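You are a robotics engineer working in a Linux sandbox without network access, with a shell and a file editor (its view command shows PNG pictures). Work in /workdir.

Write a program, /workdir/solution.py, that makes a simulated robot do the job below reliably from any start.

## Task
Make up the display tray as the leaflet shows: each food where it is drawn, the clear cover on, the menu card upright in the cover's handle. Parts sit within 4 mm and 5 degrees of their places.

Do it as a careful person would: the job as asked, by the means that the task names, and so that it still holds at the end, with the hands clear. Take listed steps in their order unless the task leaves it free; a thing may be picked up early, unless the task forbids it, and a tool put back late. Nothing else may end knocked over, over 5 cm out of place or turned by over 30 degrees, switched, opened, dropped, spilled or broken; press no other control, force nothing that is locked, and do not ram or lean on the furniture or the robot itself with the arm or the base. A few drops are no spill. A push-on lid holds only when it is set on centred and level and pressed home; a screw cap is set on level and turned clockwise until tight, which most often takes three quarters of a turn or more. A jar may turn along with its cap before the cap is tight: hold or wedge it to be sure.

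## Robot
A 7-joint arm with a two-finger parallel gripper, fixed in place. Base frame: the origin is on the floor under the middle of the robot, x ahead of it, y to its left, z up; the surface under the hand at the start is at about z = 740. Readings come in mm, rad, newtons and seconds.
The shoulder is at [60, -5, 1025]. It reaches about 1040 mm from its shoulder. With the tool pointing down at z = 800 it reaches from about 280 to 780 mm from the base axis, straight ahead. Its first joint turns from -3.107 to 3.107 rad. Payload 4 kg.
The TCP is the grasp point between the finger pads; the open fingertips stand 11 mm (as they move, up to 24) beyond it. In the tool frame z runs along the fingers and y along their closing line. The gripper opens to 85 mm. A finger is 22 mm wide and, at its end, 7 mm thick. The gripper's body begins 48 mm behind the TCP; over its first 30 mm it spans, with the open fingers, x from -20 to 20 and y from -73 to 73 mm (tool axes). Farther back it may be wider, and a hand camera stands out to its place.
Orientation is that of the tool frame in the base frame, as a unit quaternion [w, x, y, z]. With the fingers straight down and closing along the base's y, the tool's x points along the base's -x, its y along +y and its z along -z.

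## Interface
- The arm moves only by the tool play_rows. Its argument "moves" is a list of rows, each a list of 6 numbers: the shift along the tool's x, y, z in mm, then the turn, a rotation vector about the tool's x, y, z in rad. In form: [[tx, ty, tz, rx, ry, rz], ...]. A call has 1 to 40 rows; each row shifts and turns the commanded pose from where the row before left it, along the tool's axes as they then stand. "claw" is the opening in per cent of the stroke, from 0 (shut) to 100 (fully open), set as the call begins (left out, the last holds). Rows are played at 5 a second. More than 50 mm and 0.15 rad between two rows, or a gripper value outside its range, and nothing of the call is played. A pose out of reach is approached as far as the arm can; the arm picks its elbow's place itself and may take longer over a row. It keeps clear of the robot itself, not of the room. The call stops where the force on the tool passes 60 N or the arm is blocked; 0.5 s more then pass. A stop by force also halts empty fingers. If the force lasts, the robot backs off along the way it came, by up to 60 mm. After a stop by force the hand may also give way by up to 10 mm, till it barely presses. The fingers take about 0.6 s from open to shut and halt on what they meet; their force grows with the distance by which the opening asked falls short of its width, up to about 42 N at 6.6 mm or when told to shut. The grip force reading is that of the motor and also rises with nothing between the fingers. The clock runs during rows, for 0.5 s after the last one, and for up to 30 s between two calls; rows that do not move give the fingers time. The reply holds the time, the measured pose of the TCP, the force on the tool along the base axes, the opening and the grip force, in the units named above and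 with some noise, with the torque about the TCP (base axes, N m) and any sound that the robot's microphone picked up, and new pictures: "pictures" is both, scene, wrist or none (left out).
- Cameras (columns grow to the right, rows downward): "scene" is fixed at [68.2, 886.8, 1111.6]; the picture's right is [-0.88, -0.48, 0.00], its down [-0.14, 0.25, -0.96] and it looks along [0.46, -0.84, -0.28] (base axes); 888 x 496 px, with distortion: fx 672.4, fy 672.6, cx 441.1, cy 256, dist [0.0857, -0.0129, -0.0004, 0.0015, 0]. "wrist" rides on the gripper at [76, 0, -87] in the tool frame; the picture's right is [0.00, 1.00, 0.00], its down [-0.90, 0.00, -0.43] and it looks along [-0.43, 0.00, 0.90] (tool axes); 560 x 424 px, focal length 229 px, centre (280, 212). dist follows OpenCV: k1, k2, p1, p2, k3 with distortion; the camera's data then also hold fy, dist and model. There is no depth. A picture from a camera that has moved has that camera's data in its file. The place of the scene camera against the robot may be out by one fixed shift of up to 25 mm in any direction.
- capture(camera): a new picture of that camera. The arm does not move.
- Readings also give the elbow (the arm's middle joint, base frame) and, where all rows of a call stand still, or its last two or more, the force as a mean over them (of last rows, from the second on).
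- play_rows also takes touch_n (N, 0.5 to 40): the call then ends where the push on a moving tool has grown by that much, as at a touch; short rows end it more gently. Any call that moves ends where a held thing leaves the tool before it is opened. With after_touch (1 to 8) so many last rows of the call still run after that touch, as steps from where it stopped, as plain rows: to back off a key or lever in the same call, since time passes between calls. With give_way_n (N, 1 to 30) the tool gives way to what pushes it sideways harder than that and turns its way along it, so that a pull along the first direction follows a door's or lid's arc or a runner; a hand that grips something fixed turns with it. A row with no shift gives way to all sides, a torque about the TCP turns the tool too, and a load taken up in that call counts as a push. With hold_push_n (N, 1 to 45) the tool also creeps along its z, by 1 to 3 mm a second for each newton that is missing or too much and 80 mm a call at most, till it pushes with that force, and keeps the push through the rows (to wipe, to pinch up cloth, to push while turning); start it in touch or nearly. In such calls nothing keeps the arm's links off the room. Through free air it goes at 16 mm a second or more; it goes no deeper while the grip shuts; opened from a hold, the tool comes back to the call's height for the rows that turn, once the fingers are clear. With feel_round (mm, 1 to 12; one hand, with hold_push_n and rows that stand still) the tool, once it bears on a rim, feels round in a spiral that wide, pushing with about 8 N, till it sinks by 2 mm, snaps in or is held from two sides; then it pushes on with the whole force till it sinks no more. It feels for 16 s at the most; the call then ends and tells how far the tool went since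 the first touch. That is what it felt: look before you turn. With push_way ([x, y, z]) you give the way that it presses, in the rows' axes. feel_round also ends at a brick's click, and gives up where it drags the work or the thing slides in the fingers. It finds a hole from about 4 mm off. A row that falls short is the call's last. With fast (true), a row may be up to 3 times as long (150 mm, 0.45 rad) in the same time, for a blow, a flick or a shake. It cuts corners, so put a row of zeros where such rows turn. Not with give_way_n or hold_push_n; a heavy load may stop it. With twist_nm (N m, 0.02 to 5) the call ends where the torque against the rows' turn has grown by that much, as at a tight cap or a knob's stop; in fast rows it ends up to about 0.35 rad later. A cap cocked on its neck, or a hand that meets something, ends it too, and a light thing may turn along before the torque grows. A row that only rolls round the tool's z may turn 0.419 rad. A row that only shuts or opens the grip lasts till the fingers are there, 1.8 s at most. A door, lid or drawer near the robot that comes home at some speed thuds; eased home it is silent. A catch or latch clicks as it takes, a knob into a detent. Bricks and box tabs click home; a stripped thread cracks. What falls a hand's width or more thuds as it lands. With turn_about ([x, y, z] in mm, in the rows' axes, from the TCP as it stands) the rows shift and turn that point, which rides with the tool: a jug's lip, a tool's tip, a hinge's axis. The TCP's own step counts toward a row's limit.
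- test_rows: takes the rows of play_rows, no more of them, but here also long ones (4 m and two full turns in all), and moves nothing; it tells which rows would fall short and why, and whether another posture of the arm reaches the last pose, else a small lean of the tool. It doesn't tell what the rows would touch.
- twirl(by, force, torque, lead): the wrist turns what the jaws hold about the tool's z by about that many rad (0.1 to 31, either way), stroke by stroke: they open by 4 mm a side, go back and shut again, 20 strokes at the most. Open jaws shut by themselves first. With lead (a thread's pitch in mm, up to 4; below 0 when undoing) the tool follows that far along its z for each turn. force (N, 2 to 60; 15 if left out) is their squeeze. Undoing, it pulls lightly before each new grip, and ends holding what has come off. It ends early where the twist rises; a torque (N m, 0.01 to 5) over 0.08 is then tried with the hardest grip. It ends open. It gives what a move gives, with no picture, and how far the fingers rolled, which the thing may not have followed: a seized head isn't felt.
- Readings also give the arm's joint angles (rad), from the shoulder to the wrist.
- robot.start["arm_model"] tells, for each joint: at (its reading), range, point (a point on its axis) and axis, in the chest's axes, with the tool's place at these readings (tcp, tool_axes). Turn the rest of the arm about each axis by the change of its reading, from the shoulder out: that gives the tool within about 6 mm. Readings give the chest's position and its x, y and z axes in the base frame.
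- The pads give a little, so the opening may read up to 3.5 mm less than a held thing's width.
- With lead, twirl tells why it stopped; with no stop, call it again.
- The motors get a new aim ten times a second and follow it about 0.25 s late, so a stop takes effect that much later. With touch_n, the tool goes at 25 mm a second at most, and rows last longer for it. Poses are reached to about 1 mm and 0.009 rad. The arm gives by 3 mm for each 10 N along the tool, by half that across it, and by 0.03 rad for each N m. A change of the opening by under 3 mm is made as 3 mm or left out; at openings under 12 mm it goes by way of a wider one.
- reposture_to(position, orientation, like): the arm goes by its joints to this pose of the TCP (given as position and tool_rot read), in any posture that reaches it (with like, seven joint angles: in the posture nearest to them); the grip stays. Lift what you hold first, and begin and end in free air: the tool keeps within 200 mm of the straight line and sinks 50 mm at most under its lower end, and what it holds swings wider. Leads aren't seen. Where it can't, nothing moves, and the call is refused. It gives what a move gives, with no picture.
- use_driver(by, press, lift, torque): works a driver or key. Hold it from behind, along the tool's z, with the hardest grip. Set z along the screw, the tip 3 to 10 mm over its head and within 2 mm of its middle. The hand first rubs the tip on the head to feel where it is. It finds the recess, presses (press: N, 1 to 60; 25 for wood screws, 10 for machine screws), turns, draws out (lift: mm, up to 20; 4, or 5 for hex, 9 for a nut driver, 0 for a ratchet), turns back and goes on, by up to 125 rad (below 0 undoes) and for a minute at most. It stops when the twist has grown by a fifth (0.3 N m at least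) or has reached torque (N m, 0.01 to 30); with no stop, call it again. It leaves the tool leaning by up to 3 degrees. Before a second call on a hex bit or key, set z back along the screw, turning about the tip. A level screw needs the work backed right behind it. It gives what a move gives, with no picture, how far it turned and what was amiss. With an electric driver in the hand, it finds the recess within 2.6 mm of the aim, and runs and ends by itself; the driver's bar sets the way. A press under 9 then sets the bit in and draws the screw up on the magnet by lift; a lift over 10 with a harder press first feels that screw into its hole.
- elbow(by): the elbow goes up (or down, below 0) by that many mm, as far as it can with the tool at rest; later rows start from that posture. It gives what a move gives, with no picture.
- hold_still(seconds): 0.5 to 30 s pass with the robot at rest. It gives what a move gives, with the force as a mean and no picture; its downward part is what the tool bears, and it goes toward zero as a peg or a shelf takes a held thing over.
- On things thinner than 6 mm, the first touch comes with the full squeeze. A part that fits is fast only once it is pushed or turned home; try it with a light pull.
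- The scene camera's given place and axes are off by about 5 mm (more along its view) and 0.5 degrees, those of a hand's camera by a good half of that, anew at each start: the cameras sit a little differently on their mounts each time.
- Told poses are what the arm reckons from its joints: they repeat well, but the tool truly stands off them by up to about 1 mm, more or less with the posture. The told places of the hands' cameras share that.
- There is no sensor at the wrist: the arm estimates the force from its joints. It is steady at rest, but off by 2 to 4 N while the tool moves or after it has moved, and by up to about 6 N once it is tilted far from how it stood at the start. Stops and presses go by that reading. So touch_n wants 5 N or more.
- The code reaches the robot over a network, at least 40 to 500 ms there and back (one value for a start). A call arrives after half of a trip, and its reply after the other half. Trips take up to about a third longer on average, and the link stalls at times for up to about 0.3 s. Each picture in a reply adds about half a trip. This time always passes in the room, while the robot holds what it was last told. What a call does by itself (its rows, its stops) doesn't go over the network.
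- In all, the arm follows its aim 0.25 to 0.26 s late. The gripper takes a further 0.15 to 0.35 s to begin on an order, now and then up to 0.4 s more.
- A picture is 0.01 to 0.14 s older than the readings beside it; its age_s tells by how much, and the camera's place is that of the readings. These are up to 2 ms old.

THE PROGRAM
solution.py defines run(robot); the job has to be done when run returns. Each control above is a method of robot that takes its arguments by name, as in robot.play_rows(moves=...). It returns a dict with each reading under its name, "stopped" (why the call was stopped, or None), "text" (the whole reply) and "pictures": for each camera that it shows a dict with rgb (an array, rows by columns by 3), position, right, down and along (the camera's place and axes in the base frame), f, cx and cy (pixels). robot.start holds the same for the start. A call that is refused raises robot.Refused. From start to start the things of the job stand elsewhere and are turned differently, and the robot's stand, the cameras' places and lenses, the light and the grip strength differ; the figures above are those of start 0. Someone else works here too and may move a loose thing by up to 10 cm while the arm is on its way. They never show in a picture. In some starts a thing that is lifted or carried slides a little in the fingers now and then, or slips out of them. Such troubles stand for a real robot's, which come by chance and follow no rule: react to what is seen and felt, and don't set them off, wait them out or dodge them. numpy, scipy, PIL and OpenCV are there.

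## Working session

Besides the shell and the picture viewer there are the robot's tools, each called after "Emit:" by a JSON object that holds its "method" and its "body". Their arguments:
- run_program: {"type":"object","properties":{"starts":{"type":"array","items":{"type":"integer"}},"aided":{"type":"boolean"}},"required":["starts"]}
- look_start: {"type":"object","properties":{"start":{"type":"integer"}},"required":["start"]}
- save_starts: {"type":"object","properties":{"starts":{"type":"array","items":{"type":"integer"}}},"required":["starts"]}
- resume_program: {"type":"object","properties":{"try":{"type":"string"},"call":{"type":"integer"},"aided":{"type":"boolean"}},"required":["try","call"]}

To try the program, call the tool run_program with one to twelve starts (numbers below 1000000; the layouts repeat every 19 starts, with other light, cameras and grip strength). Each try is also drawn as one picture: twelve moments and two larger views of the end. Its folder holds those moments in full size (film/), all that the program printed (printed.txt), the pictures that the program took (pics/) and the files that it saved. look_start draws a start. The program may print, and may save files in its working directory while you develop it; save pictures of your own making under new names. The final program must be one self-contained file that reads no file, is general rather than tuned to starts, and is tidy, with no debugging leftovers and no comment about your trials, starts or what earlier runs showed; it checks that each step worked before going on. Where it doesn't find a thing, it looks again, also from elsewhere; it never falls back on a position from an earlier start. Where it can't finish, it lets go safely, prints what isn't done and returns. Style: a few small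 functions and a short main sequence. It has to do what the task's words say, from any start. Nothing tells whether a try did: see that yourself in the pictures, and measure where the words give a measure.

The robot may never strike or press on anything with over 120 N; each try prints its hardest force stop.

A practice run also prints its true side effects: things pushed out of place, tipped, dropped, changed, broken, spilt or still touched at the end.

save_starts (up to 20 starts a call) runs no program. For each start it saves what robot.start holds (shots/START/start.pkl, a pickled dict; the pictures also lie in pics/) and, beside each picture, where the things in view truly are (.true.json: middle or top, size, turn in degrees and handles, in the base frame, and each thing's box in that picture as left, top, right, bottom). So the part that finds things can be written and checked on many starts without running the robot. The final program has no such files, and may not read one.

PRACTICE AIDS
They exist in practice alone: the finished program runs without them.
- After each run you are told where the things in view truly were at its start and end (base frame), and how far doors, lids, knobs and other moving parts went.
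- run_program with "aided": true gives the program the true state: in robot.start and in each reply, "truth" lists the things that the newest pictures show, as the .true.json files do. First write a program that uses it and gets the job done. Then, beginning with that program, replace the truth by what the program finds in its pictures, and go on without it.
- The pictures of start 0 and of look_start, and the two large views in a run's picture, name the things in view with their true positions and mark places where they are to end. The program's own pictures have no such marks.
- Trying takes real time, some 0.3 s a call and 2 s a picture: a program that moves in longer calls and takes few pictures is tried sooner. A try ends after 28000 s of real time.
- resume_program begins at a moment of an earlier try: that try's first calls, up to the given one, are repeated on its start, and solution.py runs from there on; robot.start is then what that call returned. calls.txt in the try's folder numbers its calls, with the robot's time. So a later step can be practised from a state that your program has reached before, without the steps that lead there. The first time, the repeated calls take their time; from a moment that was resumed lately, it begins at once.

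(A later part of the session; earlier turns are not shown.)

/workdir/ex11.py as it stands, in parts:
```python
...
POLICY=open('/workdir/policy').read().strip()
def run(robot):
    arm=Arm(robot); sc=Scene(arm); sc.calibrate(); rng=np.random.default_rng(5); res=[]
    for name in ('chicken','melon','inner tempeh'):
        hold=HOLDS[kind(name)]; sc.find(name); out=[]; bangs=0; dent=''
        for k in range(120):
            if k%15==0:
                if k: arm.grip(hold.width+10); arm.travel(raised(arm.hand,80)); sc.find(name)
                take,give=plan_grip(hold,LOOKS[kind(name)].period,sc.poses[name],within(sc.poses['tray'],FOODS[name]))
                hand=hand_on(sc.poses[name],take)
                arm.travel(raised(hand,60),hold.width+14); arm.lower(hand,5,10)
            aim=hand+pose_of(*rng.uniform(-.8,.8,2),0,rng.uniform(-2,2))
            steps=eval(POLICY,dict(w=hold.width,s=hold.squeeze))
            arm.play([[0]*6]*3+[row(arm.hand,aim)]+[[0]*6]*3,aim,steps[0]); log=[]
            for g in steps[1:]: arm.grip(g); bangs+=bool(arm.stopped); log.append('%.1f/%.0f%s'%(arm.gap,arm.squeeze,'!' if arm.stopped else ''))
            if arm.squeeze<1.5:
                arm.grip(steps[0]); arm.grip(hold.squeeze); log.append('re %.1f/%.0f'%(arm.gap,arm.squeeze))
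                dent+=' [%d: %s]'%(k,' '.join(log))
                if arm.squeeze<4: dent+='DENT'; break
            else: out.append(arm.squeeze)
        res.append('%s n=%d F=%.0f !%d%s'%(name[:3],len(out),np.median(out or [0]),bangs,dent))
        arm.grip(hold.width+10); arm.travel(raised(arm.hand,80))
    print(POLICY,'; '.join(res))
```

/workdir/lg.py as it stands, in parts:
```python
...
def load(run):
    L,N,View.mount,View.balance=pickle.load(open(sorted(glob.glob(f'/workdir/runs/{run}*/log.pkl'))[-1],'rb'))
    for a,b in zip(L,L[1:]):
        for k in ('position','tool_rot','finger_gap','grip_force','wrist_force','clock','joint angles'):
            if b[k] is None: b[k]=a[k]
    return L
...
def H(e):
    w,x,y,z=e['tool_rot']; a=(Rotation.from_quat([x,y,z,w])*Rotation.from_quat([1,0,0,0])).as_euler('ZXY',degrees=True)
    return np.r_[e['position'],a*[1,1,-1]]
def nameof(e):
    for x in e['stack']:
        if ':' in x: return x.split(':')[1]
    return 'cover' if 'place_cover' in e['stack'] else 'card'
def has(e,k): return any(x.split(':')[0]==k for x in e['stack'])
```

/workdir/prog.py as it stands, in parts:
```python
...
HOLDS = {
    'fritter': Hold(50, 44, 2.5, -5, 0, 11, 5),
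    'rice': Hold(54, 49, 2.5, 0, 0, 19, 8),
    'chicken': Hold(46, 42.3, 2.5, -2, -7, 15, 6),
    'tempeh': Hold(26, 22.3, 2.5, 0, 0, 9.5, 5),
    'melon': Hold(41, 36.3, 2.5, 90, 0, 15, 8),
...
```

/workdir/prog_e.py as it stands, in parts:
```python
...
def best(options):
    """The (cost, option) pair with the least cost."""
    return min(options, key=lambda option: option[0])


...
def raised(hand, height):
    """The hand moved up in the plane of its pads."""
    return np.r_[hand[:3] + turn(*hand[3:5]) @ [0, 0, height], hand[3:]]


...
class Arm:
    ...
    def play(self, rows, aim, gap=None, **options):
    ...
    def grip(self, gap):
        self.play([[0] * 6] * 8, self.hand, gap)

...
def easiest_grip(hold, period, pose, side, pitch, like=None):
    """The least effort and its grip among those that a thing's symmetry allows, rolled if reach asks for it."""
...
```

Emit:
{"method": "run_program", "body": {"starts": [78,44,47], "aided": true}}

```text
start 78: the program ran to its end; ended at 164 s after 59 calls; force stops 0; side effects: show chicken broken; show tempeh0 broken; show melon broken; picture: runs/065_start78/film.png
truly, at the start (base frame, mm): display tray middle [379.0, -482.0, 763.0], turned 90.0 degrees; rice block middle [741.0, -214.0, 763.0], turned -43.0 degrees; vegetable fritter middle [688.0, -276.0, 755.0], turned -113.0 degrees; fried chicken piece middle [630.0, -332.0, 759.0], turned -36.0 degrees; tempeh finger middle [678.0, -128.0, 753.0], turned -45.0 degrees; tempeh finger middle [643.0, -169.0, 753.0], turned -40.0 degrees; corn round middle [598.0, -215.0, 761.0], turned -133.0 degrees; watermelon block middle [551.0, -269.0, 757.0], turned -137.0 degrees; clear tray cover middle [95.0, -750.0, 776.0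], turned -131.0 degrees; menu card middle [722.0, -385.0, 778.0], turned -145.0 degrees; portion pan middle [650.0, -235.0, 746.0], turned -133.0 degrees
truly, at the end (base frame, mm): display tray middle [379.0, -482.0, 763.0], turned 90.0 degrees; rice block middle [741.0, -214.0, 763.0], turned -43.0 degrees; vegetable fritter middle [688.0, -276.0, 755.0], turned -113.0 degrees; fried chicken piece middle [630.0, -333.0, 759.0], turned -34.0 degrees; tempeh finger middle [678.0, -129.0, 753.0], turned -44.0 degrees; tempeh finger middle [643.0, -169.0, 753.0], turned -40.0 degrees; corn round middle [598.0, -215.0, 761.0], turned -133.0 degrees; watermelon block middle [551.0, -269.0, 757.0], turned -138.0 degrees; clear tray cover middle [95.0, -750.0, 776.0], turned -131.0 degrees; menu card middle [722.0, -385.0, 778.0], turned -145.0 degrees; portion pan middle [650.0, -235.0, 746.0], turned -133.0 degrees; card stand middle [722.0, -385.0, 751.0], turned -55.0 degrees
(w+3.5,s+1.2) chi n=1 F=6 !1 [1: 45.2/0! re 42.4/1]DENT; mel n=1 F=6 !1 [1: 39.6/0! re 36.9/1]DENT; inn n=2 F=7 !1 [2: 26.4/0! re 22.0/0]DENT

start 44: the program ran to its end; ended at 233 s after 90 calls; force stops 0; side effects: show melon broken; picture: runs/065_start44/film.png
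truly, at the start (base frame, mm): display tray middle [655.0, 158.0, 763.0], turned -94.0 degrees; rice block middle [591.0, 548.0, 763.0], turned 16.0 degrees; vegetable fritter middle [617.0, 471.0, 755.0], turned -54.0 degrees; fried chicken piece middle [635.0, 392.0, 759.0], turned 23.0 degrees; tempeh finger middle [485.0, 539.0, 753.0], turned 14.0 degrees; tempeh finger middle [502.0, 487.0, 753.0], turned 19.0 degrees; corn round middle [518.0, 425.0, 761.0], turned -74.0 degrees; watermelon block middle [540.0, 357.0, 757.0], turned -78.0 degrees; clear tray cover middle [682.0, -291.0, 776.0], turned -73.0 degrees; menu card middle [759.0, 345.0, 778.0], turned -98.0 degrees; portion pan middle [563.0, 459.0, 746.0], turned -74.0 degrees
truly, at the end (base frame, mm): display tray middle [655.0, 158.0, 763.0], turned -94.0 degrees; rice block middle [591.0, 548.0, 763.0], turned 16.0 degrees; vegetable fritter middle [617.0, 471.0, 755.0], turned -54.0 degrees; fried chicken piece middle [635.0, 394.0, 759.0], turned 23.0 degrees; tempeh finger middle [485.0, 539.0, 753.0], turned 14.0 degrees; tempeh finger middle [504.0, 488.0, 753.0], turned 20.0 degrees; corn round middle [518.0, 425.0, 761.0], turned -74.0 degrees; watermelon block middle [540.0, 357.0, 757.0], turned -78.0 degrees; clear tray cover middle [682.0, -291.0, 776.0], turned -73.0 degrees; menu card middle [759.0, 345.0, 778.0], turned -98.0 degrees; portion pan middle [563.0, 459.0, 746.0], turned -74.0 degrees; card stand middle [760.0, 345.0, 751.0], turned -8.0 degrees
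(w+3.5,s+1.2) chi n=8 F=6 !1 [8: 53.4/0! re 43.7/3]DENT; mel n=2 F=5 !1 [2: 37.4/0! re 36.7/0]DENT; inn n=10 F=6 !1 [10: 23.0/0! re 22.6/3]DENT

start 47: the program ran to its end; ended at 739 s after 282 calls; force stops 0; side effects: show chicken broken; show melon broken; picture: runs/065_start47/film.png
truly, at the start (base frame, mm): display tray middle [625.0, -114.0, 763.0], turned 91.0 degrees; rice block middle [567.0, 266.0, 763.0], turned 0.0 degrees; vegetable fritter middle [572.0, 185.0, 755.0], turned -70.0 degrees; fried chicken piece middle [568.0, 103.0, 759.0], turned 7.0 degrees; tempeh finger middle [463.0, 285.0, 753.0], turned -2.0 degrees; tempeh finger middle [466.0, 231.0, 753.0], turned 3.0 degrees; corn round middle [464.0, 167.0, 761.0], turned -90.0 degrees; watermelon block middle [467.0, 95.0, 757.0], turned -94.0 degrees; clear tray cover middle [560.0, -478.0, 776.0], turned 39.0 degrees; menu card middle [706.0, 165.0, 778.0], turned -87.0 degrees; portion pan middle [516.0, 188.0, 746.0], turned -90.0 degrees; card stand middle [707.0, 165.0, 751.0], turned 3.0 degrees
truly, at the end (base frame, mm): display tray middle [625.0, -114.0, 763.0], turned 91.0 degrees; rice block middle [567.0, 266.0, 763.0], turned 0.0 degrees; vegetable fritter middle [571.0, 184.0, 755.0], turned -70.0 degrees; fried chicken piece middle [568.0, 104.0, 759.0], turned 7.0 degrees; tempeh finger middle [464.0, 285.0, 753.0], turned -2.0 degrees; tempeh finger middle [466.0, 231.0, 753.0], turned 3.0 degrees; corn round middle [464.0, 167.0, 761.0], turned -90.0 degrees; watermelon block middle [472.0, 98.0, 757.0], turned -98.0 degrees; clear tray cover middle [560.0, -478.0, 776.0], turned 39.0 degrees; menu card middle [706.0, 165.0,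 778.0], turned -87.0 degrees; portion pan middle [516.0, 188.0, 746.0], turned -90.0 degrees; card stand middle [707.0, 165.0, 751.0], turned 3.0 degrees
(w+3.5,s+1.2) chi n=1 F=7 !1 [1: 43.9/0! re 42.8/0]DENT; mel n=93 F=4 !2 [93: 37.6/0! re 36.4/0]DENT; inn n=4 F=6 !1 [4: 26.8/1! re 22.8/1]DENT
```

```bash
cd /workdir && python - <<'E'
s=open('ex11.py').read()
s=s.replace("('chicken','melon','inner tempeh')","('chicken','melon','inner tempeh','fritter')").replace("range(120)","range(45 if name=='fritter' else 105)").replace("if arm.squeeze<1.5:","if arm.squeeze<1.5 and name!='fritter':")
open('ex11.py','w').write(s)
E
echo "(w+3.5,s-.8)" > policy
```

```text
(no output)
```

Emit:
{"method": "run_program", "body": {"starts": [78,44,47], "aided": true}}

```text
start 78: the program ran to its end; ended at 1705 s after 657 calls; force stops 0; side effects: show fritter broken; show chicken broken; picture: runs/066_start78/film.png
truly, at the start (base frame, mm): display tray middle [379.0, -482.0, 763.0], turned 90.0 degrees; rice block middle [741.0, -214.0, 763.0], turned -43.0 degrees; vegetable fritter middle [688.0, -276.0, 755.0], turned -113.0 degrees; fried chicken piece middle [630.0, -332.0, 759.0], turned -36.0 degrees; tempeh finger middle [678.0, -128.0, 753.0], turned -45.0 degrees; tempeh finger middle [643.0, -169.0, 753.0], turned -40.0 degrees; corn round middle [598.0, -215.0, 761.0], turned -133.0 degrees; watermelon block middle [551.0, -269.0, 757.0], turned -137.0 degrees; clear tray cover middle [95.0, -750.0, 776.0], turned -131.0 degrees; menu card middle [722.0, -385.0, 778.0], turned -145.0 degrees; portion pan middle [650.0, -235.0, 746.0], turned -133.0 degrees
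truly, at the end (base frame, mm): display tray middle [379.0, -482.0, 763.0], turned 90.0 degrees; rice block middle [741.0, -214.0, 763.0], turned -43.0 degrees; vegetable fritter middle [694.0, -271.0, 755.0], turned -114.0 degrees; fried chicken piece middle [633.0, -334.0, 759.0], turned -36.0 degrees; tempeh finger middle [683.0, -126.0, 753.0], turned -51.0 degrees; tempeh finger middle [643.0, -169.0, 753.0], turned -40.0 degrees; corn round middle [598.0, -215.0, 761.0], turned -133.0 degrees; watermelon block middle [551.0, -269.0, 757.0], turned -140.0 degrees; clear tray cover middle [95.0, -750.0, 776.0], turned -131.0 degrees; menu card middle [722.0, -385.0, 778.0], turned -145.0 degrees; portion pan middle [650.0, -235.0, 746.0], turned -133.0 degrees; card stand middle [722.0, -385.0, 751.0], turned -55.0 degrees
(w+3.5,s-.8) chi n=7 F=12 !1 [7: 42.8/0! re 42.8/0]DENT; mel n=105 F=11 !0; inn n=105 F=11 !0; fri n=45 F=1 !11

start 44: the program ran to its end; ended at 1908 s after 752 calls; force stops 0; side effects: show fritter broken; show melon broken; picture: runs/066_start44/film.png
truly, at the start (base frame, mm): display tray middle [655.0, 158.0, 763.0], turned -94.0 degrees; rice block middle [591.0, 548.0, 763.0], turned 16.0 degrees; vegetable fritter middle [617.0, 471.0, 755.0], turned -54.0 degrees; fried chicken piece middle [635.0, 392.0, 759.0], turned 23.0 degrees; tempeh finger middle [485.0, 539.0, 753.0], turned 14.0 degrees; tempeh finger middle [502.0, 487.0, 753.0], turned 19.0 degrees; corn round middle [518.0, 425.0, 761.0], turned -74.0 degrees; watermelon block middle [540.0, 357.0, 757.0], turned -78.0 degrees; clear tray cover middle [682.0, -291.0, 776.0], turned -73.0 degrees; menu card middle [759.0, 345.0,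 778.0], turned -98.0 degrees; portion pan middle [563.0, 459.0, 746.0], turned -74.0 degrees
truly, at the end (base frame, mm): display tray middle [655.0, 158.0, 763.0], turned -94.0 degrees; rice block middle [592.0, 549.0, 763.0], turned 17.0 degrees; vegetable fritter middle [617.0, 474.0, 755.0], turned -53.0 degrees; fried chicken piece middle [661.0, 410.0, 759.0], turned 20.0 degrees; tempeh finger middle [486.0, 539.0, 753.0], turned 15.0 degrees; tempeh finger middle [504.0, 491.0, 753.0], turned 19.0 degrees; corn round middle [520.0, 426.0, 761.0], turned -73.0 degrees; watermelon block middle [543.0, 359.0, 757.0], turned -77.0 degrees; clear tray cover middle [682.0, -291.0, 776.0], turned -73.0 degrees; menu card middle [759.0, 345.0, 778.0], turned -98.0 degrees; portion pan middle [564.0, 459.0, 746.0], turned -73.0 degrees; card stand middle [760.0, 345.0, 751.0], turned -8.0 degrees
(w+3.5,s-.8) chi n=105 F=12 !0; mel n=46 F=11 !2 [46: 35.9/0! re 36.7/0]DENT; inn n=105 F=16 !0; fri n=45 F=2 !3

start 47: the program ran to its end; ended at 1987 s after 754 calls; force stops 0; side effects: show fritter broken; show chicken broken; picture: runs/066_start47/film.png
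truly, at the start (base frame, mm): display tray middle [625.0, -114.0, 763.0], turned 91.0 degrees; rice block middle [567.0, 266.0, 763.0], turned 0.0 degrees; vegetable fritter middle [572.0, 185.0, 755.0], turned -70.0 degrees; fried chicken piece middle [568.0, 103.0, 759.0], turned 7.0 degrees; tempeh finger middle [463.0, 285.0, 753.0], turned -2.0 degrees; tempeh finger middle [466.0, 231.0, 753.0], turned 3.0 degrees; corn round middle [464.0, 167.0, 761.0], turned -90.0 degrees; watermelon block middle [467.0, 95.0, 757.0], turned -94.0 degrees; clear tray cover middle [560.0, -478.0, 776.0], turned 39.0 degrees; menu card middle [706.0, 165.0, 778.0], turned -87.0 degrees; portion pan middle [516.0, 188.0, 746.0], turned -90.0 degrees; card stand middle [707.0, 165.0, 751.0], turned 3.0 degrees
truly, at the end (base frame, mm): display tray middle [625.0, -114.0, 763.0], turned 91.0 degrees; rice block middle [568.0, 266.0, 763.0], turned 0.0 degrees; vegetable fritter middle [566.0, 186.0, 755.0], turned -71.0 degrees; fried chicken piece middle [580.0, 105.0, 759.0], turned 8.0 degrees; tempeh finger middle [465.0, 292.0, 753.0], turned 3.0 degrees; tempeh finger middle [466.0, 231.0, 753.0], turned 3.0 degrees; corn round middle [465.0, 167.0, 761.0], turned -90.0 degrees; watermelon block middle [477.0, 95.0, 757.0], turned -96.0 degrees; clear tray cover middle [560.0, -478.0, 776.0], turned 39.0 degrees; menu card middle [706.0, 165.0, 778.0], turned -87.0 degrees; portion pan middle [516.0, 188.0, 746.0], turned -90.0 degrees; card stand middle [707.0, 165.0, 751.0], turned 3.0 degrees; leaflet middle [916.0, -91.0, 873.0], turned -90.0 degrees
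(w+3.5,s-.8) chi n=47 F=11 !1 [47: 41.6/0 re 42.8/0]DENT; mel n=105 F=12 !0; inn n=105 F=15 !0; fri n=45 F=1 !2
```

```bash
cd /workdir && echo "(w+13,s)" > policy && cat solution.py
```

```text
import sys; sys.path.insert(0,'/workdir')
from ex11 import run
```

Emit:
{"method": "run_program", "body": {"starts": [78,44,47], "aided": true}}

```text
start 78: the program ran to its end; ended at 1096 s after 417 calls; force stops 0; side effects: show chicken broken; show melon broken; picture: runs/067_start78/film.png
truly, at the start (base frame, mm): display tray middle [379.0, -482.0, 763.0], turned 90.0 degrees; rice block middle [741.0, -214.0, 763.0], turned -43.0 degrees; vegetable fritter middle [688.0, -276.0, 755.0], turned -113.0 degrees; fried chicken piece middle [630.0, -332.0, 759.0], turned -36.0 degrees; tempeh finger middle [678.0, -128.0, 753.0], turned -45.0 degrees; tempeh finger middle [643.0, -169.0, 753.0], turned -40.0 degrees; corn round middle [598.0, -215.0, 761.0], turned -133.0 degrees; watermelon block middle [551.0, -269.0, 757.0], turned -137.0 degrees; clear tray cover middle [95.0, -750.0, 776.0], turned -131.0 degrees; menu card middle [722.0, -385.0, 778.0], turned -145.0 degrees; portion pan middle [650.0, -235.0, 746.0], turned -133.0 degrees
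truly, at the end (base frame, mm): display tray middle [379.0, -482.0, 763.0], turned 90.0 degrees; rice block middle [741.0, -214.0, 763.0], turned -43.0 degrees; vegetable fritter middle [692.0, -274.0, 755.0], turned -118.0 degrees; fried chicken piece middle [631.0, -333.0, 759.0], turned -33.0 degrees; tempeh finger middle [673.0, -130.0, 753.0], turned -38.0 degrees; tempeh finger middle [643.0, -169.0, 753.0], turned -40.0 degrees; corn round middle [598.0, -215.0, 761.0], turned -133.0 degrees; watermelon block middle [552.0, -269.0, 757.0], turned -139.0 degrees; clear tray cover middle [95.0, -750.0, 776.0], turned -131.0 degrees; menu card middle [722.0, -385.0, 778.0], turned -145.0 degrees; portion pan middle [650.0, -235.0, 746.0], turned -133.0 degrees; card stand middle [722.0, -385.0, 751.0], turned -55.0 degrees
(w+13,s) chi n=1 F=10 !1 [1: 52.0/0! re 42.8/0]DENT; mel n=7 F=9 !1 [7: 37.2/1 re 36.9/1]DENT; inn n=105 F=11 !0; fri n=45 F=2 !5

start 44: the program ran to its end; ended at 1751 s after 682 calls; force stops 0; side effects: show melon broken; picture: runs/067_start44/film.png
truly, at the start (base frame, mm): display tray middle [655.0, 158.0, 763.0], turned -94.0 degrees; rice block middle [591.0, 548.0, 763.0], turned 16.0 degrees; vegetable fritter middle [617.0, 471.0, 755.0], turned -54.0 degrees; fried chicken piece middle [635.0, 392.0, 759.0], turned 23.0 degrees; tempeh finger middle [485.0, 539.0, 753.0], turned 14.0 degrees; tempeh finger middle [502.0, 487.0, 753.0], turned 19.0 degrees; corn round middle [518.0, 425.0, 761.0], turned -74.0 degrees; watermelon block middle [540.0, 357.0, 757.0], turned -78.0 degrees; clear tray cover middle [682.0, -291.0, 776.0], turned -73.0 degrees; menu card middle [759.0, 345.0, 778.0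], turned -98.0 degrees; portion pan middle [563.0, 459.0, 746.0], turned -74.0 degrees
truly, at the end (base frame, mm): display tray middle [655.0, 158.0, 763.0], turned -94.0 degrees; rice block middle [591.0, 549.0, 763.0], turned 16.0 degrees; vegetable fritter middle [615.0, 471.0, 755.0], turned -58.0 degrees; fried chicken piece middle [659.0, 412.0, 759.0], turned 29.0 degrees; tempeh finger middle [486.0, 539.0, 753.0], turned 14.0 degrees; tempeh finger middle [505.0, 490.0, 753.0], turned 17.0 degrees; corn round middle [519.0, 426.0, 761.0], turned -74.0 degrees; watermelon block middle [541.0, 361.0, 757.0], turned -78.0 degrees; clear tray cover middle [682.0, -291.0, 776.0], turned -73.0 degrees; menu card middle [759.0, 345.0, 778.0], turned -98.0 degrees; portion pan middle [563.0, 459.0, 746.0], turned -74.0 degrees; card stand middle [760.0, 345.0, 751.0], turned -8.0 degrees
(w+13,s) chi n=105 F=11 !0; mel n=17 F=8 !1 [17: 36.7/0! re 36.7/0]DENT; inn n=105 F=11 !0; fri n=45 F=2 !1

start 47: the program ran to its end; ended at 1732 s after 646 calls; force stops 0; side effects: show chicken broken; picture: runs/067_start47/film.png
truly, at the start (base frame, mm): display tray middle [625.0, -114.0, 763.0], turned 91.0 degrees; rice block middle [567.0, 266.0, 763.0], turned 0.0 degrees; vegetable fritter middle [572.0, 185.0, 755.0], turned -70.0 degrees; fried chicken piece middle [568.0, 103.0, 759.0], turned 7.0 degrees; tempeh finger middle [463.0, 285.0, 753.0], turned -2.0 degrees; tempeh finger middle [466.0, 231.0, 753.0], turned 3.0 degrees; corn round middle [464.0, 167.0, 761.0], turned -90.0 degrees; watermelon block middle [467.0, 95.0, 757.0], turned -94.0 degrees; clear tray cover middle [560.0, -478.0, 776.0], turned 39.0 degrees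; menu card middle [706.0, 165.0, 778.0], turned -87.0 degrees; portion pan middle [516.0, 188.0, 746.0], turned -90.0 degrees; card stand middle [707.0, 165.0, 751.0], turned 3.0 degrees
truly, at the end (base frame, mm): display tray middle [625.0, -114.0, 763.0], turned 91.0 degrees; rice block middle [567.0, 266.0, 763.0], turned 0.0 degrees; vegetable fritter middle [568.0, 189.0, 755.0], turned -72.0 degrees; fried chicken piece middle [568.0, 104.0, 759.0], turned 8.0 degrees; tempeh finger middle [467.0, 286.0, 753.0], turned -3.0 degrees; tempeh finger middle [465.0, 231.0, 753.0], turned 3.0 degrees; corn round middle [464.0, 167.0, 761.0], turned -90.0 degrees; watermelon block middle [467.0, 100.0, 757.0], turned -100.0 degrees; clear tray cover middle [560.0, -478.0, 776.0], turned 39.0 degrees; menu card middle [706.0, 165.0, 778.0], turned -87.0 degrees; portion pan middle [516.0, 187.0, 746.0], turned -90.0 degrees; card stand middle [707.0, 165.0, 751.0], turned 3.0 degrees; leaflet middle [916.0, -91.0, 873.0], turned -90.0 degrees
(w+13,s) chi n=1 F=11 !1 [1: 42.0/0! re 42.0/0]DENT; mel n=105 F=9 !0; inn n=104 F=10 !1 [76: 32.0/0! re 24.4/11]; fri n=45 F=1 !3
```

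```bash
cd /workdir && sed -i "s/('chicken','melon','inner tempeh','fritter')/('chicken','melon','inner tempeh','rice')/; s/range(45 if name=='fritter' else 105)/range(105 if name in('chicken','melon') else 30)/" ex11.py && echo "(w+3.5,s-1.7)" > policy
```

```text
(no output)
```

Emit:
{"method": "run_program", "body": {"starts": [78,44,47], "aided": true}}

```text
start 78: the program ran to its end; ended at 1108 s after 427 calls; force stops 0; side effects: show chicken broken; picture: runs/068_start78/film.png
truly, at the start (base frame, mm): display tray middle [379.0, -482.0, 763.0], turned 90.0 degrees; rice block middle [741.0, -214.0, 763.0], turned -43.0 degrees; vegetable fritter middle [688.0, -276.0, 755.0], turned -113.0 degrees; fried chicken piece middle [630.0, -332.0, 759.0], turned -36.0 degrees; tempeh finger middle [678.0, -128.0, 753.0], turned -45.0 degrees; tempeh finger middle [643.0, -169.0, 753.0], turned -40.0 degrees; corn round middle [598.0, -215.0, 761.0], turned -133.0 degrees; watermelon block middle [551.0, -269.0, 757.0], turned -137.0 degrees; clear tray cover middle [95.0, -750.0, 776.0], turned -131.0 degrees; menu card middle [722.0, -385.0, 778.0], turned -145.0 degrees; portion pan middle [650.0, -235.0, 746.0], turned -133.0 degrees
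truly, at the end (base frame, mm): display tray middle [379.0, -482.0, 763.0], turned 90.0 degrees; rice block middle [742.0, -213.0, 763.0], turned -41.0 degrees; vegetable fritter middle [688.0, -276.0, 755.0], turned -113.0 degrees; fried chicken piece middle [631.0, -332.0, 759.0], turned -36.0 degrees; tempeh finger middle [680.0, -130.0, 753.0], turned -50.0 degrees; tempeh finger middle [643.0, -169.0, 753.0], turned -40.0 degrees; corn round middle [598.0, -215.0, 761.0], turned -133.0 degrees; watermelon block middle [548.0, -276.0, 757.0], turned -136.0 degrees; clear tray cover middle [95.0, -750.0, 776.0], turned -131.0 degrees; menu card middle [722.0, -385.0, 778.0], turned -145.0 degrees; portion pan middle [650.0, -236.0, 746.0], turned -133.0 degrees; card stand middle [722.0, -385.0, 751.0], turned -55.0 degrees
(w+3.5,s-1.7) chi n=0 F=0 !1 [0: 41.6/1! re 42.4/0]DENT; mel n=105 F=11 !0; inn n=30 F=13 !0; ric n=30 F=12 !0

start 44: the program ran to its end; ended at 1502 s after 590 calls; force stops 0; side effects: show melon broken; picture: runs/068_start44/film.png
truly, at the start (base frame, mm): display tray middle [655.0, 158.0, 763.0], turned -94.0 degrees; rice block middle [591.0, 548.0, 763.0], turned 16.0 degrees; vegetable fritter middle [617.0, 471.0, 755.0], turned -54.0 degrees; fried chicken piece middle [635.0, 392.0, 759.0], turned 23.0 degrees; tempeh finger middle [485.0, 539.0, 753.0], turned 14.0 degrees; tempeh finger middle [502.0, 487.0, 753.0], turned 19.0 degrees; corn round middle [518.0, 425.0, 761.0], turned -74.0 degrees; watermelon block middle [540.0, 357.0, 757.0], turned -78.0 degrees; clear tray cover middle [682.0, -291.0, 776.0], turned -73.0 degrees; menu card middle [759.0, 345.0, 778.0], turned -98.0 degrees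; portion pan middle [563.0, 459.0, 746.0], turned -74.0 degrees
truly, at the end (base frame, mm): display tray middle [655.0, 158.0, 763.0], turned -94.0 degrees; rice block middle [593.0, 549.0, 763.0], turned 16.0 degrees; vegetable fritter middle [618.0, 471.0, 755.0], turned -54.0 degrees; fried chicken piece middle [659.0, 410.0, 759.0], turned 22.0 degrees; tempeh finger middle [486.0, 539.0, 753.0], turned 14.0 degrees; tempeh finger middle [503.0, 488.0, 753.0], turned 20.0 degrees; corn round middle [519.0, 425.0, 761.0], turned -74.0 degrees; watermelon block middle [541.0, 361.0, 757.0], turned -79.0 degrees; clear tray cover middle [682.0, -291.0, 776.0], turned -73.0 degrees; menu card middle [759.0, 345.0, 778.0], turned -98.0 degrees; portion pan middle [563.0, 459.0, 746.0], turned -74.0 degrees; card stand middle [760.0, 345.0, 751.0], turned -8.0 degrees
(w+3.5,s-1.7) chi n=105 F=14 !0; mel n=70 F=9 !1 [70: 35.1/0! re 35.9/0]DENT; inn n=30 F=16 !0; ric n=30 F=16 !0

start 47: the program ran to its end; ended at 531 s after 198 calls; force stops 0; side effects: show chicken broken; show melon broken; picture: runs/068_start47/film.png
truly, at the start (base frame, mm): display tray middle [625.0, -114.0, 763.0], turned 91.0 degrees; rice block middle [567.0, 266.0, 763.0], turned 0.0 degrees; vegetable fritter middle [572.0, 185.0, 755.0], turned -70.0 degrees; fried chicken piece middle [568.0, 103.0, 759.0], turned 7.0 degrees; tempeh finger middle [463.0, 285.0, 753.0], turned -2.0 degrees; tempeh finger middle [466.0, 231.0, 753.0], turned 3.0 degrees; corn round middle [464.0, 167.0, 761.0], turned -90.0 degrees; watermelon block middle [467.0, 95.0, 757.0], turned -94.0 degrees; clear tray cover middle [560.0, -478.0, 776.0], turned 39.0 degrees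; menu card middle [706.0, 165.0, 778.0], turned -87.0 degrees; portion pan middle [516.0, 188.0, 746.0], turned -90.0 degrees; card stand middle [707.0, 165.0, 751.0], turned 3.0 degrees
truly, at the end (base frame, mm): display tray middle [625.0, -114.0, 763.0], turned 91.0 degrees; rice block middle [569.0, 264.0, 763.0], turned -1.0 degrees; vegetable fritter middle [572.0, 184.0, 755.0], turned -70.0 degrees; fried chicken piece middle [568.0, 103.0, 759.0], turned 7.0 degrees; tempeh finger middle [465.0, 286.0, 753.0], turned 0.0 degrees; tempeh finger middle [466.0, 231.0, 753.0], turned 3.0 degrees; corn round middle [464.0, 167.0, 761.0], turned -90.0 degrees; watermelon block middle [467.0, 97.0, 757.0], turned -95.0 degrees; clear tray cover middle [560.0, -478.0, 776.0], turned 39.0 degrees; menu card middle [706.0, 165.0, 778.0], turned -87.0 degrees; portion pan middle [516.0, 188.0, 746.0], turned -90.0 degrees; card stand middle [707.0, 165.0, 751.0], turned 3.0 degrees
(w+3.5,s-1.7) chi n=1 F=8 !1 [1: 41.2/0! re 42.0/0]DENT; mel n=6 F=10 !1 [6: 34.5/0! re 36.4/0]DENT; inn n=30 F=17 !0; ric n=30 F=15 !0
```

```bash
cd /workdir && cp ex11.py ex12.py && python - <<'E'
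s=open('ex12.py').read()
s=s.replace("('chicken','melon','inner tempeh','rice')","('chicken','melon')")
s=s.replace("for g in steps[1:]: arm.grip(g);","for g in steps[1:]: arm.play([[0,0,-.15,0,0,0]]*8,raised(arm.hand,1.2),g);")
open('ex12.py','w').write(s)
E
echo "(w+3.5,s-.5)" > policy; printf "import sys; sys.path.insert(0,'/workdir')\nfrom ex12 import run\n" > solution.py
```

```text
(no output)
```

Emit:
{"method": "run_program", "body": {"starts": [78,47], "aided": true}}

```text
start 78: the program ran to its end; ended at 250 s after 93 calls; force stops 0; side effects: show chicken broken; show melon broken; picture: runs/069_start78/film.png
truly, at the start (base frame, mm): display tray middle [379.0, -482.0, 763.0], turned 90.0 degrees; rice block middle [741.0, -214.0, 763.0], turned -43.0 degrees; vegetable fritter middle [688.0, -276.0, 755.0], turned -113.0 degrees; fried chicken piece middle [630.0, -332.0, 759.0], turned -36.0 degrees; tempeh finger middle [678.0, -128.0, 753.0], turned -45.0 degrees; tempeh finger middle [643.0, -169.0, 753.0], turned -40.0 degrees; corn round middle [598.0, -215.0, 761.0], turned -133.0 degrees; watermelon block middle [551.0, -269.0, 757.0], turned -137.0 degrees; clear tray cover middle [95.0, -750.0, 776.0], turned -131.0 degrees; menu card middle [722.0, -385.0, 778.0], turned -145.0 degrees; portion pan middle [650.0, -235.0, 746.0], turned -133.0 degrees
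truly, at the end (base frame, mm): display tray middle [379.0, -482.0, 763.0], turned 90.0 degrees; rice block middle [741.0, -214.0, 763.0], turned -43.0 degrees; vegetable fritter middle [688.0, -276.0, 755.0], turned -113.0 degrees; fried chicken piece middle [630.0, -333.0, 759.0], turned -34.0 degrees; tempeh finger middle [678.0, -128.0, 753.0], turned -45.0 degrees; tempeh finger middle [643.0, -169.0, 753.0], turned -40.0 degrees; corn round middle [598.0, -215.0, 761.0], turned -133.0 degrees; watermelon block middle [548.0, -267.0, 757.0], turned -138.0 degrees; clear tray cover middle [95.0, -750.0, 776.0], turned -131.0 degrees; menu card middle [722.0, -385.0, 778.0], turned -145.0 degrees; portion pan middle [650.0, -235.0, 746.0], turned -133.0 degrees; card stand middle [722.0, -385.0, 751.0], turned -55.0 degrees
(w+3.5,s-.5) chi n=1 F=9 !1 [1: 43.2/0! re 42.4/0]DENT; mel n=22 F=9 !1 [22: 37.6/0! re 36.9/0]DENT

start 47: the program ran to its end; ended at 167 s after 58 calls; force stops 0; side effects: show chicken broken; show melon broken; picture: runs/069_start47/film.png
truly, at the start (base frame, mm): display tray middle [625.0, -114.0, 763.0], turned 91.0 degrees; rice block middle [567.0, 266.0, 763.0], turned 0.0 degrees; vegetable fritter middle [572.0, 185.0, 755.0], turned -70.0 degrees; fried chicken piece middle [568.0, 103.0, 759.0], turned 7.0 degrees; tempeh finger middle [463.0, 285.0, 753.0], turned -2.0 degrees; tempeh finger middle [466.0, 231.0, 753.0], turned 3.0 degrees; corn round middle [464.0, 167.0, 761.0], turned -90.0 degrees; watermelon block middle [467.0, 95.0, 757.0], turned -94.0 degrees; clear tray cover middle [560.0, -478.0, 776.0], turned 39.0 degrees; menu card middle [706.0, 165.0, 778.0], turned -87.0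 degrees; portion pan middle [516.0, 188.0, 746.0], turned -90.0 degrees; card stand middle [707.0, 165.0, 751.0], turned 3.0 degrees
truly, at the end (base frame, mm): display tray middle [625.0, -114.0, 763.0], turned 91.0 degrees; rice block middle [567.0, 266.0, 763.0], turned 0.0 degrees; vegetable fritter middle [572.0, 185.0, 755.0], turned -70.0 degrees; fried chicken piece middle [568.0, 104.0, 759.0], turned 6.0 degrees; tempeh finger middle [463.0, 285.0, 753.0], turned -2.0 degrees; tempeh finger middle [466.0, 231.0, 753.0], turned 3.0 degrees; corn round middle [464.0, 167.0, 761.0], turned -90.0 degrees; watermelon block middle [467.0, 95.0, 757.0], turned -94.0 degrees; clear tray cover middle [560.0, -478.0, 776.0], turned 39.0 degrees; menu card middle [706.0, 165.0, 778.0], turned -87.0 degrees; portion pan middle [516.0, 188.0, 746.0], turned -90.0 degrees; card stand middle [707.0, 165.0, 751.0], turned 3.0 degrees
(w+3.5,s-.5) chi n=0 F=0 !1 [0: 42.0/0! re 42.0/0]DENT; mel n=9 F=11 !1 [9: 35.6/0! re 36.8/0]DENT
```

```bash
cd /workdir && python - <<'E'
s=open('ex11.py').read()
s=s.replace("('chicken','melon','inner tempeh','rice')","('chicken','melon')").replace("k%15==0","k%8==0").replace("range(105 if name in('chicken','melon') else 30)","range(64)")
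s=s.replace("def run(robot):","exec(open('/workdir/variant').read())\ndef run(robot):")
open('ex11.py','w').write(s)
E
cat > variant <<'E'
HOLDS['chicken']=HOLDS['chicken']._replace(x=-13)
HOLDS['melon']=HOLDS['melon']._replace(tips=3.5)
E
echo "(w+3.5,s-.4)" > policy; printf "import sys; sys.path.insert(0,'/workdir')\nfrom ex11 import run\n" > solution.py
```

```text
(no output)
```

Emit:
{"method": "run_program", "body": {"starts": [78,47], "aided": true}}

```text
start 78: the program ran to its end; ended at 539 s after 207 calls; force stops 0; side effects: show chicken broken; picture: runs/070_start78/film.png
truly, at the start (base frame, mm): display tray middle [379.0, -482.0, 763.0], turned 90.0 degrees; rice block middle [741.0, -214.0, 763.0], turned -43.0 degrees; vegetable fritter middle [688.0, -276.0, 755.0], turned -113.0 degrees; fried chicken piece middle [630.0, -332.0, 759.0], turned -36.0 degrees; tempeh finger middle [678.0, -128.0, 753.0], turned -45.0 degrees; tempeh finger middle [643.0, -169.0, 753.0], turned -40.0 degrees; corn round middle [598.0, -215.0, 761.0], turned -133.0 degrees; watermelon block middle [551.0, -269.0, 757.0], turned -137.0 degrees; clear tray cover middle [95.0, -750.0, 776.0], turned -131.0 degrees; menu card middle [722.0, -385.0, 778.0], turned -145.0 degrees; portion pan middle [650.0, -235.0, 746.0], turned -133.0 degrees
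truly, at the end (base frame, mm): display tray middle [379.0, -482.0, 763.0], turned 90.0 degrees; rice block middle [741.0, -214.0, 763.0], turned -43.0 degrees; vegetable fritter middle [688.0, -276.0, 755.0], turned -113.0 degrees; fried chicken piece middle [631.0, -333.0, 759.0], turned -37.0 degrees; tempeh finger middle [678.0, -128.0, 753.0], turned -45.0 degrees; tempeh finger middle [643.0, -169.0, 753.0], turned -40.0 degrees; corn round middle [598.0, -215.0, 761.0], turned -133.0 degrees; watermelon block middle [552.0, -269.0, 757.0], turned -137.0 degrees; clear tray cover middle [95.0, -750.0, 776.0], turned -131.0 degrees; menu card middle [722.0, -385.0, 778.0], turned -145.0 degrees; portion pan middle [650.0, -235.0, 746.0], turned -133.0 degrees; card stand middle [722.0, -385.0, 751.0], turned -55.0 degrees
(w+3.5,s-.4) chi n=0 F=0 !1 [0: 45.2/0! re 42.4/1]DENT; mel n=64 F=10 !0

start 47: the program ran to its end; ended at 144 s after 50 calls; force stops 0; side effects: show chicken broken; show melon broken; picture: runs/070_start47/film.png
truly, at the start (base frame, mm): display tray middle [625.0, -114.0, 763.0], turned 91.0 degrees; rice block middle [567.0, 266.0, 763.0], turned 0.0 degrees; vegetable fritter middle [572.0, 185.0, 755.0], turned -70.0 degrees; fried chicken piece middle [568.0, 103.0, 759.0], turned 7.0 degrees; tempeh finger middle [463.0, 285.0, 753.0], turned -2.0 degrees; tempeh finger middle [466.0, 231.0, 753.0], turned 3.0 degrees; corn round middle [464.0, 167.0, 761.0], turned -90.0 degrees; watermelon block middle [467.0, 95.0, 757.0], turned -94.0 degrees; clear tray cover middle [560.0, -478.0, 776.0], turned 39.0 degrees; menu card middle [706.0, 165.0, 778.0], turned -87.0 degrees; portion pan middle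 [516.0, 188.0, 746.0], turned -90.0 degrees; card stand middle [707.0, 165.0, 751.0], turned 3.0 degrees
truly, at the end (base frame, mm): display tray middle [625.0, -114.0, 763.0], turned 91.0 degrees; rice block middle [567.0, 266.0, 763.0], turned 0.0 degrees; vegetable fritter middle [572.0, 185.0, 755.0], turned -70.0 degrees; fried chicken piece middle [568.0, 104.0, 759.0], turned 6.0 degrees; tempeh finger middle [463.0, 285.0, 753.0], turned -2.0 degrees; tempeh finger middle [466.0, 231.0, 753.0], turned 3.0 degrees; corn round middle [464.0, 167.0, 761.0], turned -90.0 degrees; watermelon block middle [467.0, 95.0, 757.0], turned -94.0 degrees; clear tray cover middle [560.0, -478.0, 776.0], turned 39.0 degrees; menu card middle [706.0, 165.0, 778.0], turned -87.0 degrees; portion pan middle [516.0, 188.0, 746.0], turned -90.0 degrees; card stand middle [707.0, 165.0, 751.0], turned 3.0 degrees
(w+3.5,s-.4) chi n=0 F=0 !1 [0: 42.4/0! re 42.4/0]DENT; mel n=5 F=6 !2 [5: 38.4/0! re 36.4/0]DENT
```

```bash
cd /workdir && python - <<'E'
import sys; sys.path.insert(0,'/workdir')
from lg import *
for r in ('034_start44','034_start47','056_start78','035_start60'):
    L=load(r)
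    for i,e in enumerate(L):
        if has(e,'pick_up') and has(e,'grip') and e['grip_force']>.5 and nameof(e) in('chicken','melon'):
            print(r,nameof(e),np.round(H(e),1),e['finger_gap'],e['grip_force'],e['wrist_force'])
E
```

```text
034_start44 chicken [629.3 388.5 771.4  20.7  -0.1  -0.1] 44.9 9.6 [0.3, -0.4, 1.0]
034_start44 melon [542.7 357.5 773.8  12.3   0.4   0.2] 38.2 7.4 [0.0, 0.5, 2.0]
034_start47 chicken [559.1 100.6 772.8   4.4  -0.1  -3. ] 44.5 8.2 [-0.1, 1.6, 0.3]
034_start47 melon [465.8  93.2 775.1  -3.8  -0.3   0.2] 38.4 9.3 [-0.9, -0.2, 1.7]
056_start78 chicken [ 625.3 -330.2  772.2  -38.4    0.    -3. ] 44.4 10.6 [-0.6, 1.1, 1.6]
056_start78 melon [ 552.7 -270.8  773.5  -46.4   -0.3   -0. ] 38.4 10.1 [-0.9, 3.1, -0.2]
035_start60 chicken [565.9 265.1 772.3   5.6   0.2  -0.2] 45.1 8.8 [0.4, -0.5, 2.1]
035_start60 melon [473.  256.2 774.1  -2.6  -0.1  -0.1] 38.9 8.0 [-0.5, 0.3, 3.7]
```

```bash
cd /workdir && cat > variant <<'E'
def plan_grip(hold,period,source,target):
    g=best([easiest_grip(hold,period,source,side,0) for side in (0,180)])[1]; return g,g
HOLDS['chicken']=HOLDS['chicken']._replace(x=-4)
E
echo "(w+3.5,s-.4)" > policy; sed -i "s/for name in ('chicken','melon')/for name in ('chicken',)/" ex11.py
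```

```text
(no output)
```

Emit:
{"method": "run_program", "body": {"starts": [78,47], "aided": true}}

```text
start 78: the program ran to its end; ended at 86 s after 31 calls; force stops 0; side effects: show chicken broken; picture: runs/071_start78/film.png
truly, at the start (base frame, mm): display tray middle [379.0, -482.0, 763.0], turned 90.0 degrees; rice block middle [741.0, -214.0, 763.0], turned -43.0 degrees; vegetable fritter middle [688.0, -276.0, 755.0], turned -113.0 degrees; fried chicken piece middle [630.0, -332.0, 759.0], turned -36.0 degrees; tempeh finger middle [678.0, -128.0, 753.0], turned -45.0 degrees; tempeh finger middle [643.0, -169.0, 753.0], turned -40.0 degrees; corn round middle [598.0, -215.0, 761.0], turned -133.0 degrees; watermelon block middle [551.0, -269.0, 757.0], turned -137.0 degrees; clear tray cover middle [95.0, -750.0, 776.0], turned -131.0 degrees; menu card middle [722.0, -385.0, 778.0], turned -145.0 degrees; portion pan middle [650.0, -235.0, 746.0], turned -133.0 degrees
truly, at the end (base frame, mm): display tray middle [379.0, -482.0, 763.0], turned 90.0 degrees; rice block middle [741.0, -214.0, 763.0], turned -43.0 degrees; vegetable fritter middle [688.0, -276.0, 755.0], turned -113.0 degrees; fried chicken piece middle [631.0, -332.0, 759.0], turned -36.0 degrees; tempeh finger middle [678.0, -128.0, 753.0], turned -45.0 degrees; tempeh finger middle [643.0, -169.0, 753.0], turned -40.0 degrees; corn round middle [598.0, -215.0, 761.0], turned -133.0 degrees; watermelon block middle [551.0, -269.0, 757.0], turned -137.0 degrees; clear tray cover middle [95.0, -750.0, 776.0], turned -131.0 degrees; menu card middle [722.0, -385.0, 778.0], turned -145.0 degrees; portion pan middle [650.0, -235.0, 746.0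], turned -133.0 degrees; card stand middle [722.0, -385.0, 751.0], turned -55.0 degrees; leaflet middle [574.0, -747.0, 873.0], turned -135.0 degrees
(w+3.5,s-.4) chi n=0 F=0 !1 [0: 42.0/0! re 42.0/0]DENT

start 47: the program ran to its end; ended at 87 s after 30 calls; force stops 0; side effects: show chicken broken; picture: runs/071_start47/film.png
truly, at the start (base frame, mm): display tray middle [625.0, -114.0, 763.0], turned 91.0 degrees; rice block middle [567.0, 266.0, 763.0], turned 0.0 degrees; vegetable fritter middle [572.0, 185.0, 755.0], turned -70.0 degrees; fried chicken piece middle [568.0, 103.0, 759.0], turned 7.0 degrees; tempeh finger middle [463.0, 285.0, 753.0], turned -2.0 degrees; tempeh finger middle [466.0, 231.0, 753.0], turned 3.0 degrees; corn round middle [464.0, 167.0, 761.0], turned -90.0 degrees; watermelon block middle [467.0, 95.0, 757.0], turned -94.0 degrees; clear tray cover middle [560.0, -478.0, 776.0], turned 39.0 degrees; menu card middle [706.0, 165.0, 778.0], turned -87.0 degrees; portion pan middle [516.0, 188.0, 746.0], turned -90.0 degrees; card stand middle [707.0, 165.0, 751.0], turned 3.0 degrees
truly, at the end (base frame, mm): display tray middle [625.0, -114.0, 763.0], turned 91.0 degrees; rice block middle [567.0, 266.0, 763.0], turned 0.0 degrees; vegetable fritter middle [572.0, 185.0, 755.0], turned -70.0 degrees; fried chicken piece middle [568.0, 104.0, 759.0], turned 7.0 degrees; tempeh finger middle [463.0, 285.0, 753.0], turned -2.0 degrees; tempeh finger middle [466.0, 231.0, 753.0], turned 3.0 degrees; corn round middle [464.0, 167.0, 761.0], turned -90.0 degrees; watermelon block middle [467.0, 95.0, 757.0], turned -94.0 degrees; clear tray cover middle [560.0, -478.0, 776.0], turned 39.0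 degrees; menu card middle [706.0, 165.0, 778.0], turned -87.0 degrees; portion pan middle [516.0, 188.0, 746.0], turned -90.0 degrees; card stand middle [707.0, 165.0, 751.0], turned 3.0 degrees; leaflet middle [916.0, -91.0, 873.0], turned -90.0 degrees
(w+3.5,s-.4) chi n=0 F=0 !1 [0: 50.8/1! re 42.8/0]DENT
```

```bash
cd /workdir && echo > variant && echo "(w+3.5,w+.3,w+3.5,s)" > policy; sed -i "s/for name in ('chicken',)/for name in ('chicken','melon')/; s/range(64)/range(48)/" ex11.py
```

```text
(no output)
```

Emit:
{"method": "run_program", "body": {"starts": [78,47], "aided": true}}

```text
start 78: the program ran to its end; ended at 716 s after 285 calls; force stops 0; side effects: show chicken broken; picture: runs/072_start78/film.png
truly, at the start (base frame, mm): display tray middle [379.0, -482.0, 763.0], turned 90.0 degrees; rice block middle [741.0, -214.0, 763.0], turned -43.0 degrees; vegetable fritter middle [688.0, -276.0, 755.0], turned -113.0 degrees; fried chicken piece middle [630.0, -332.0, 759.0], turned -36.0 degrees; tempeh finger middle [678.0, -128.0, 753.0], turned -45.0 degrees; tempeh finger middle [643.0, -169.0, 753.0], turned -40.0 degrees; corn round middle [598.0, -215.0, 761.0], turned -133.0 degrees; watermelon block middle [551.0, -269.0, 757.0], turned -137.0 degrees; clear tray cover middle [95.0, -750.0, 776.0], turned -131.0 degrees; menu card middle [722.0, -385.0, 778.0], turned -145.0 degrees; portion pan middle [650.0, -235.0, 746.0], turned -133.0 degrees
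truly, at the end (base frame, mm): display tray middle [379.0, -482.0, 763.0], turned 90.0 degrees; rice block middle [741.0, -214.0, 763.0], turned -43.0 degrees; vegetable fritter middle [688.0, -276.0, 755.0], turned -113.0 degrees; fried chicken piece middle [631.0, -334.0, 759.0], turned -33.0 degrees; tempeh finger middle [678.0, -128.0, 753.0], turned -45.0 degrees; tempeh finger middle [643.0, -169.0, 753.0], turned -40.0 degrees; corn round middle [598.0, -215.0, 761.0], turned -133.0 degrees; watermelon block middle [550.0, -272.0, 757.0], turned -134.0 degrees; clear tray cover middle [95.0, -750.0, 776.0], turned -131.0 degrees; menu card middle [722.0, -385.0, 778.0], turned -145.0 degrees; portion pan middle [650.0, -235.0, 746.0], turned -133.0 degrees; card stand middle [722.0, -385.0, 751.0], turned -55.0 degrees
(w+3.5,w+.3,w+3.5,s) chi n=6 F=8 !2 [6: 46.8/0 49.6/0 44.8/0! re 42.8/0]DENT; mel n=48 F=10 !0

start 47: the program ran to its end; ended at 175 s after 64 calls; force stops 0; side effects: show chicken broken; show melon broken; picture: runs/072_start47/film.png
truly, at the start (base frame, mm): display tray middle [625.0, -114.0, 763.0], turned 91.0 degrees; rice block middle [567.0, 266.0, 763.0], turned 0.0 degrees; vegetable fritter middle [572.0, 185.0, 755.0], turned -70.0 degrees; fried chicken piece middle [568.0, 103.0, 759.0], turned 7.0 degrees; tempeh finger middle [463.0, 285.0, 753.0], turned -2.0 degrees; tempeh finger middle [466.0, 231.0, 753.0], turned 3.0 degrees; corn round middle [464.0, 167.0, 761.0], turned -90.0 degrees; watermelon block middle [467.0, 95.0, 757.0], turned -94.0 degrees; clear tray cover middle [560.0, -478.0, 776.0], turned 39.0 degrees; menu card middle [706.0, 165.0, 778.0], turned -87.0 degrees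; portion pan middle [516.0, 188.0, 746.0], turned -90.0 degrees; card stand middle [707.0, 165.0, 751.0], turned 3.0 degrees
truly, at the end (base frame, mm): display tray middle [625.0, -114.0, 763.0], turned 91.0 degrees; rice block middle [567.0, 266.0, 763.0], turned 0.0 degrees; vegetable fritter middle [572.0, 185.0, 755.0], turned -70.0 degrees; fried chicken piece middle [569.0, 104.0, 759.0], turned 7.0 degrees; tempeh finger middle [463.0, 285.0, 753.0], turned -2.0 degrees; tempeh finger middle [466.0, 231.0, 753.0], turned 3.0 degrees; corn round middle [464.0, 167.0, 761.0], turned -90.0 degrees; watermelon block middle [467.0, 95.0, 757.0], turned -94.0 degrees; clear tray cover middle [560.0, -478.0, 776.0], turned 39.0 degrees; menu card middle [706.0, 165.0, 778.0], turned -87.0 degrees; portion pan middle [516.0, 188.0, 746.0], turned -90.0 degrees; card stand middle [707.0, 165.0, 751.0], turned 3.0 degrees
(w+3.5,w+.3,w+3.5,s) chi n=1 F=10 !1 [1: 46.8/1 50.1/0 42.4/0! re 42.4/0]DENT; mel n=4 F=11 !2 [4: 41.6/0 44.9/0 36.4/0! re 36.4/0]DENT
```

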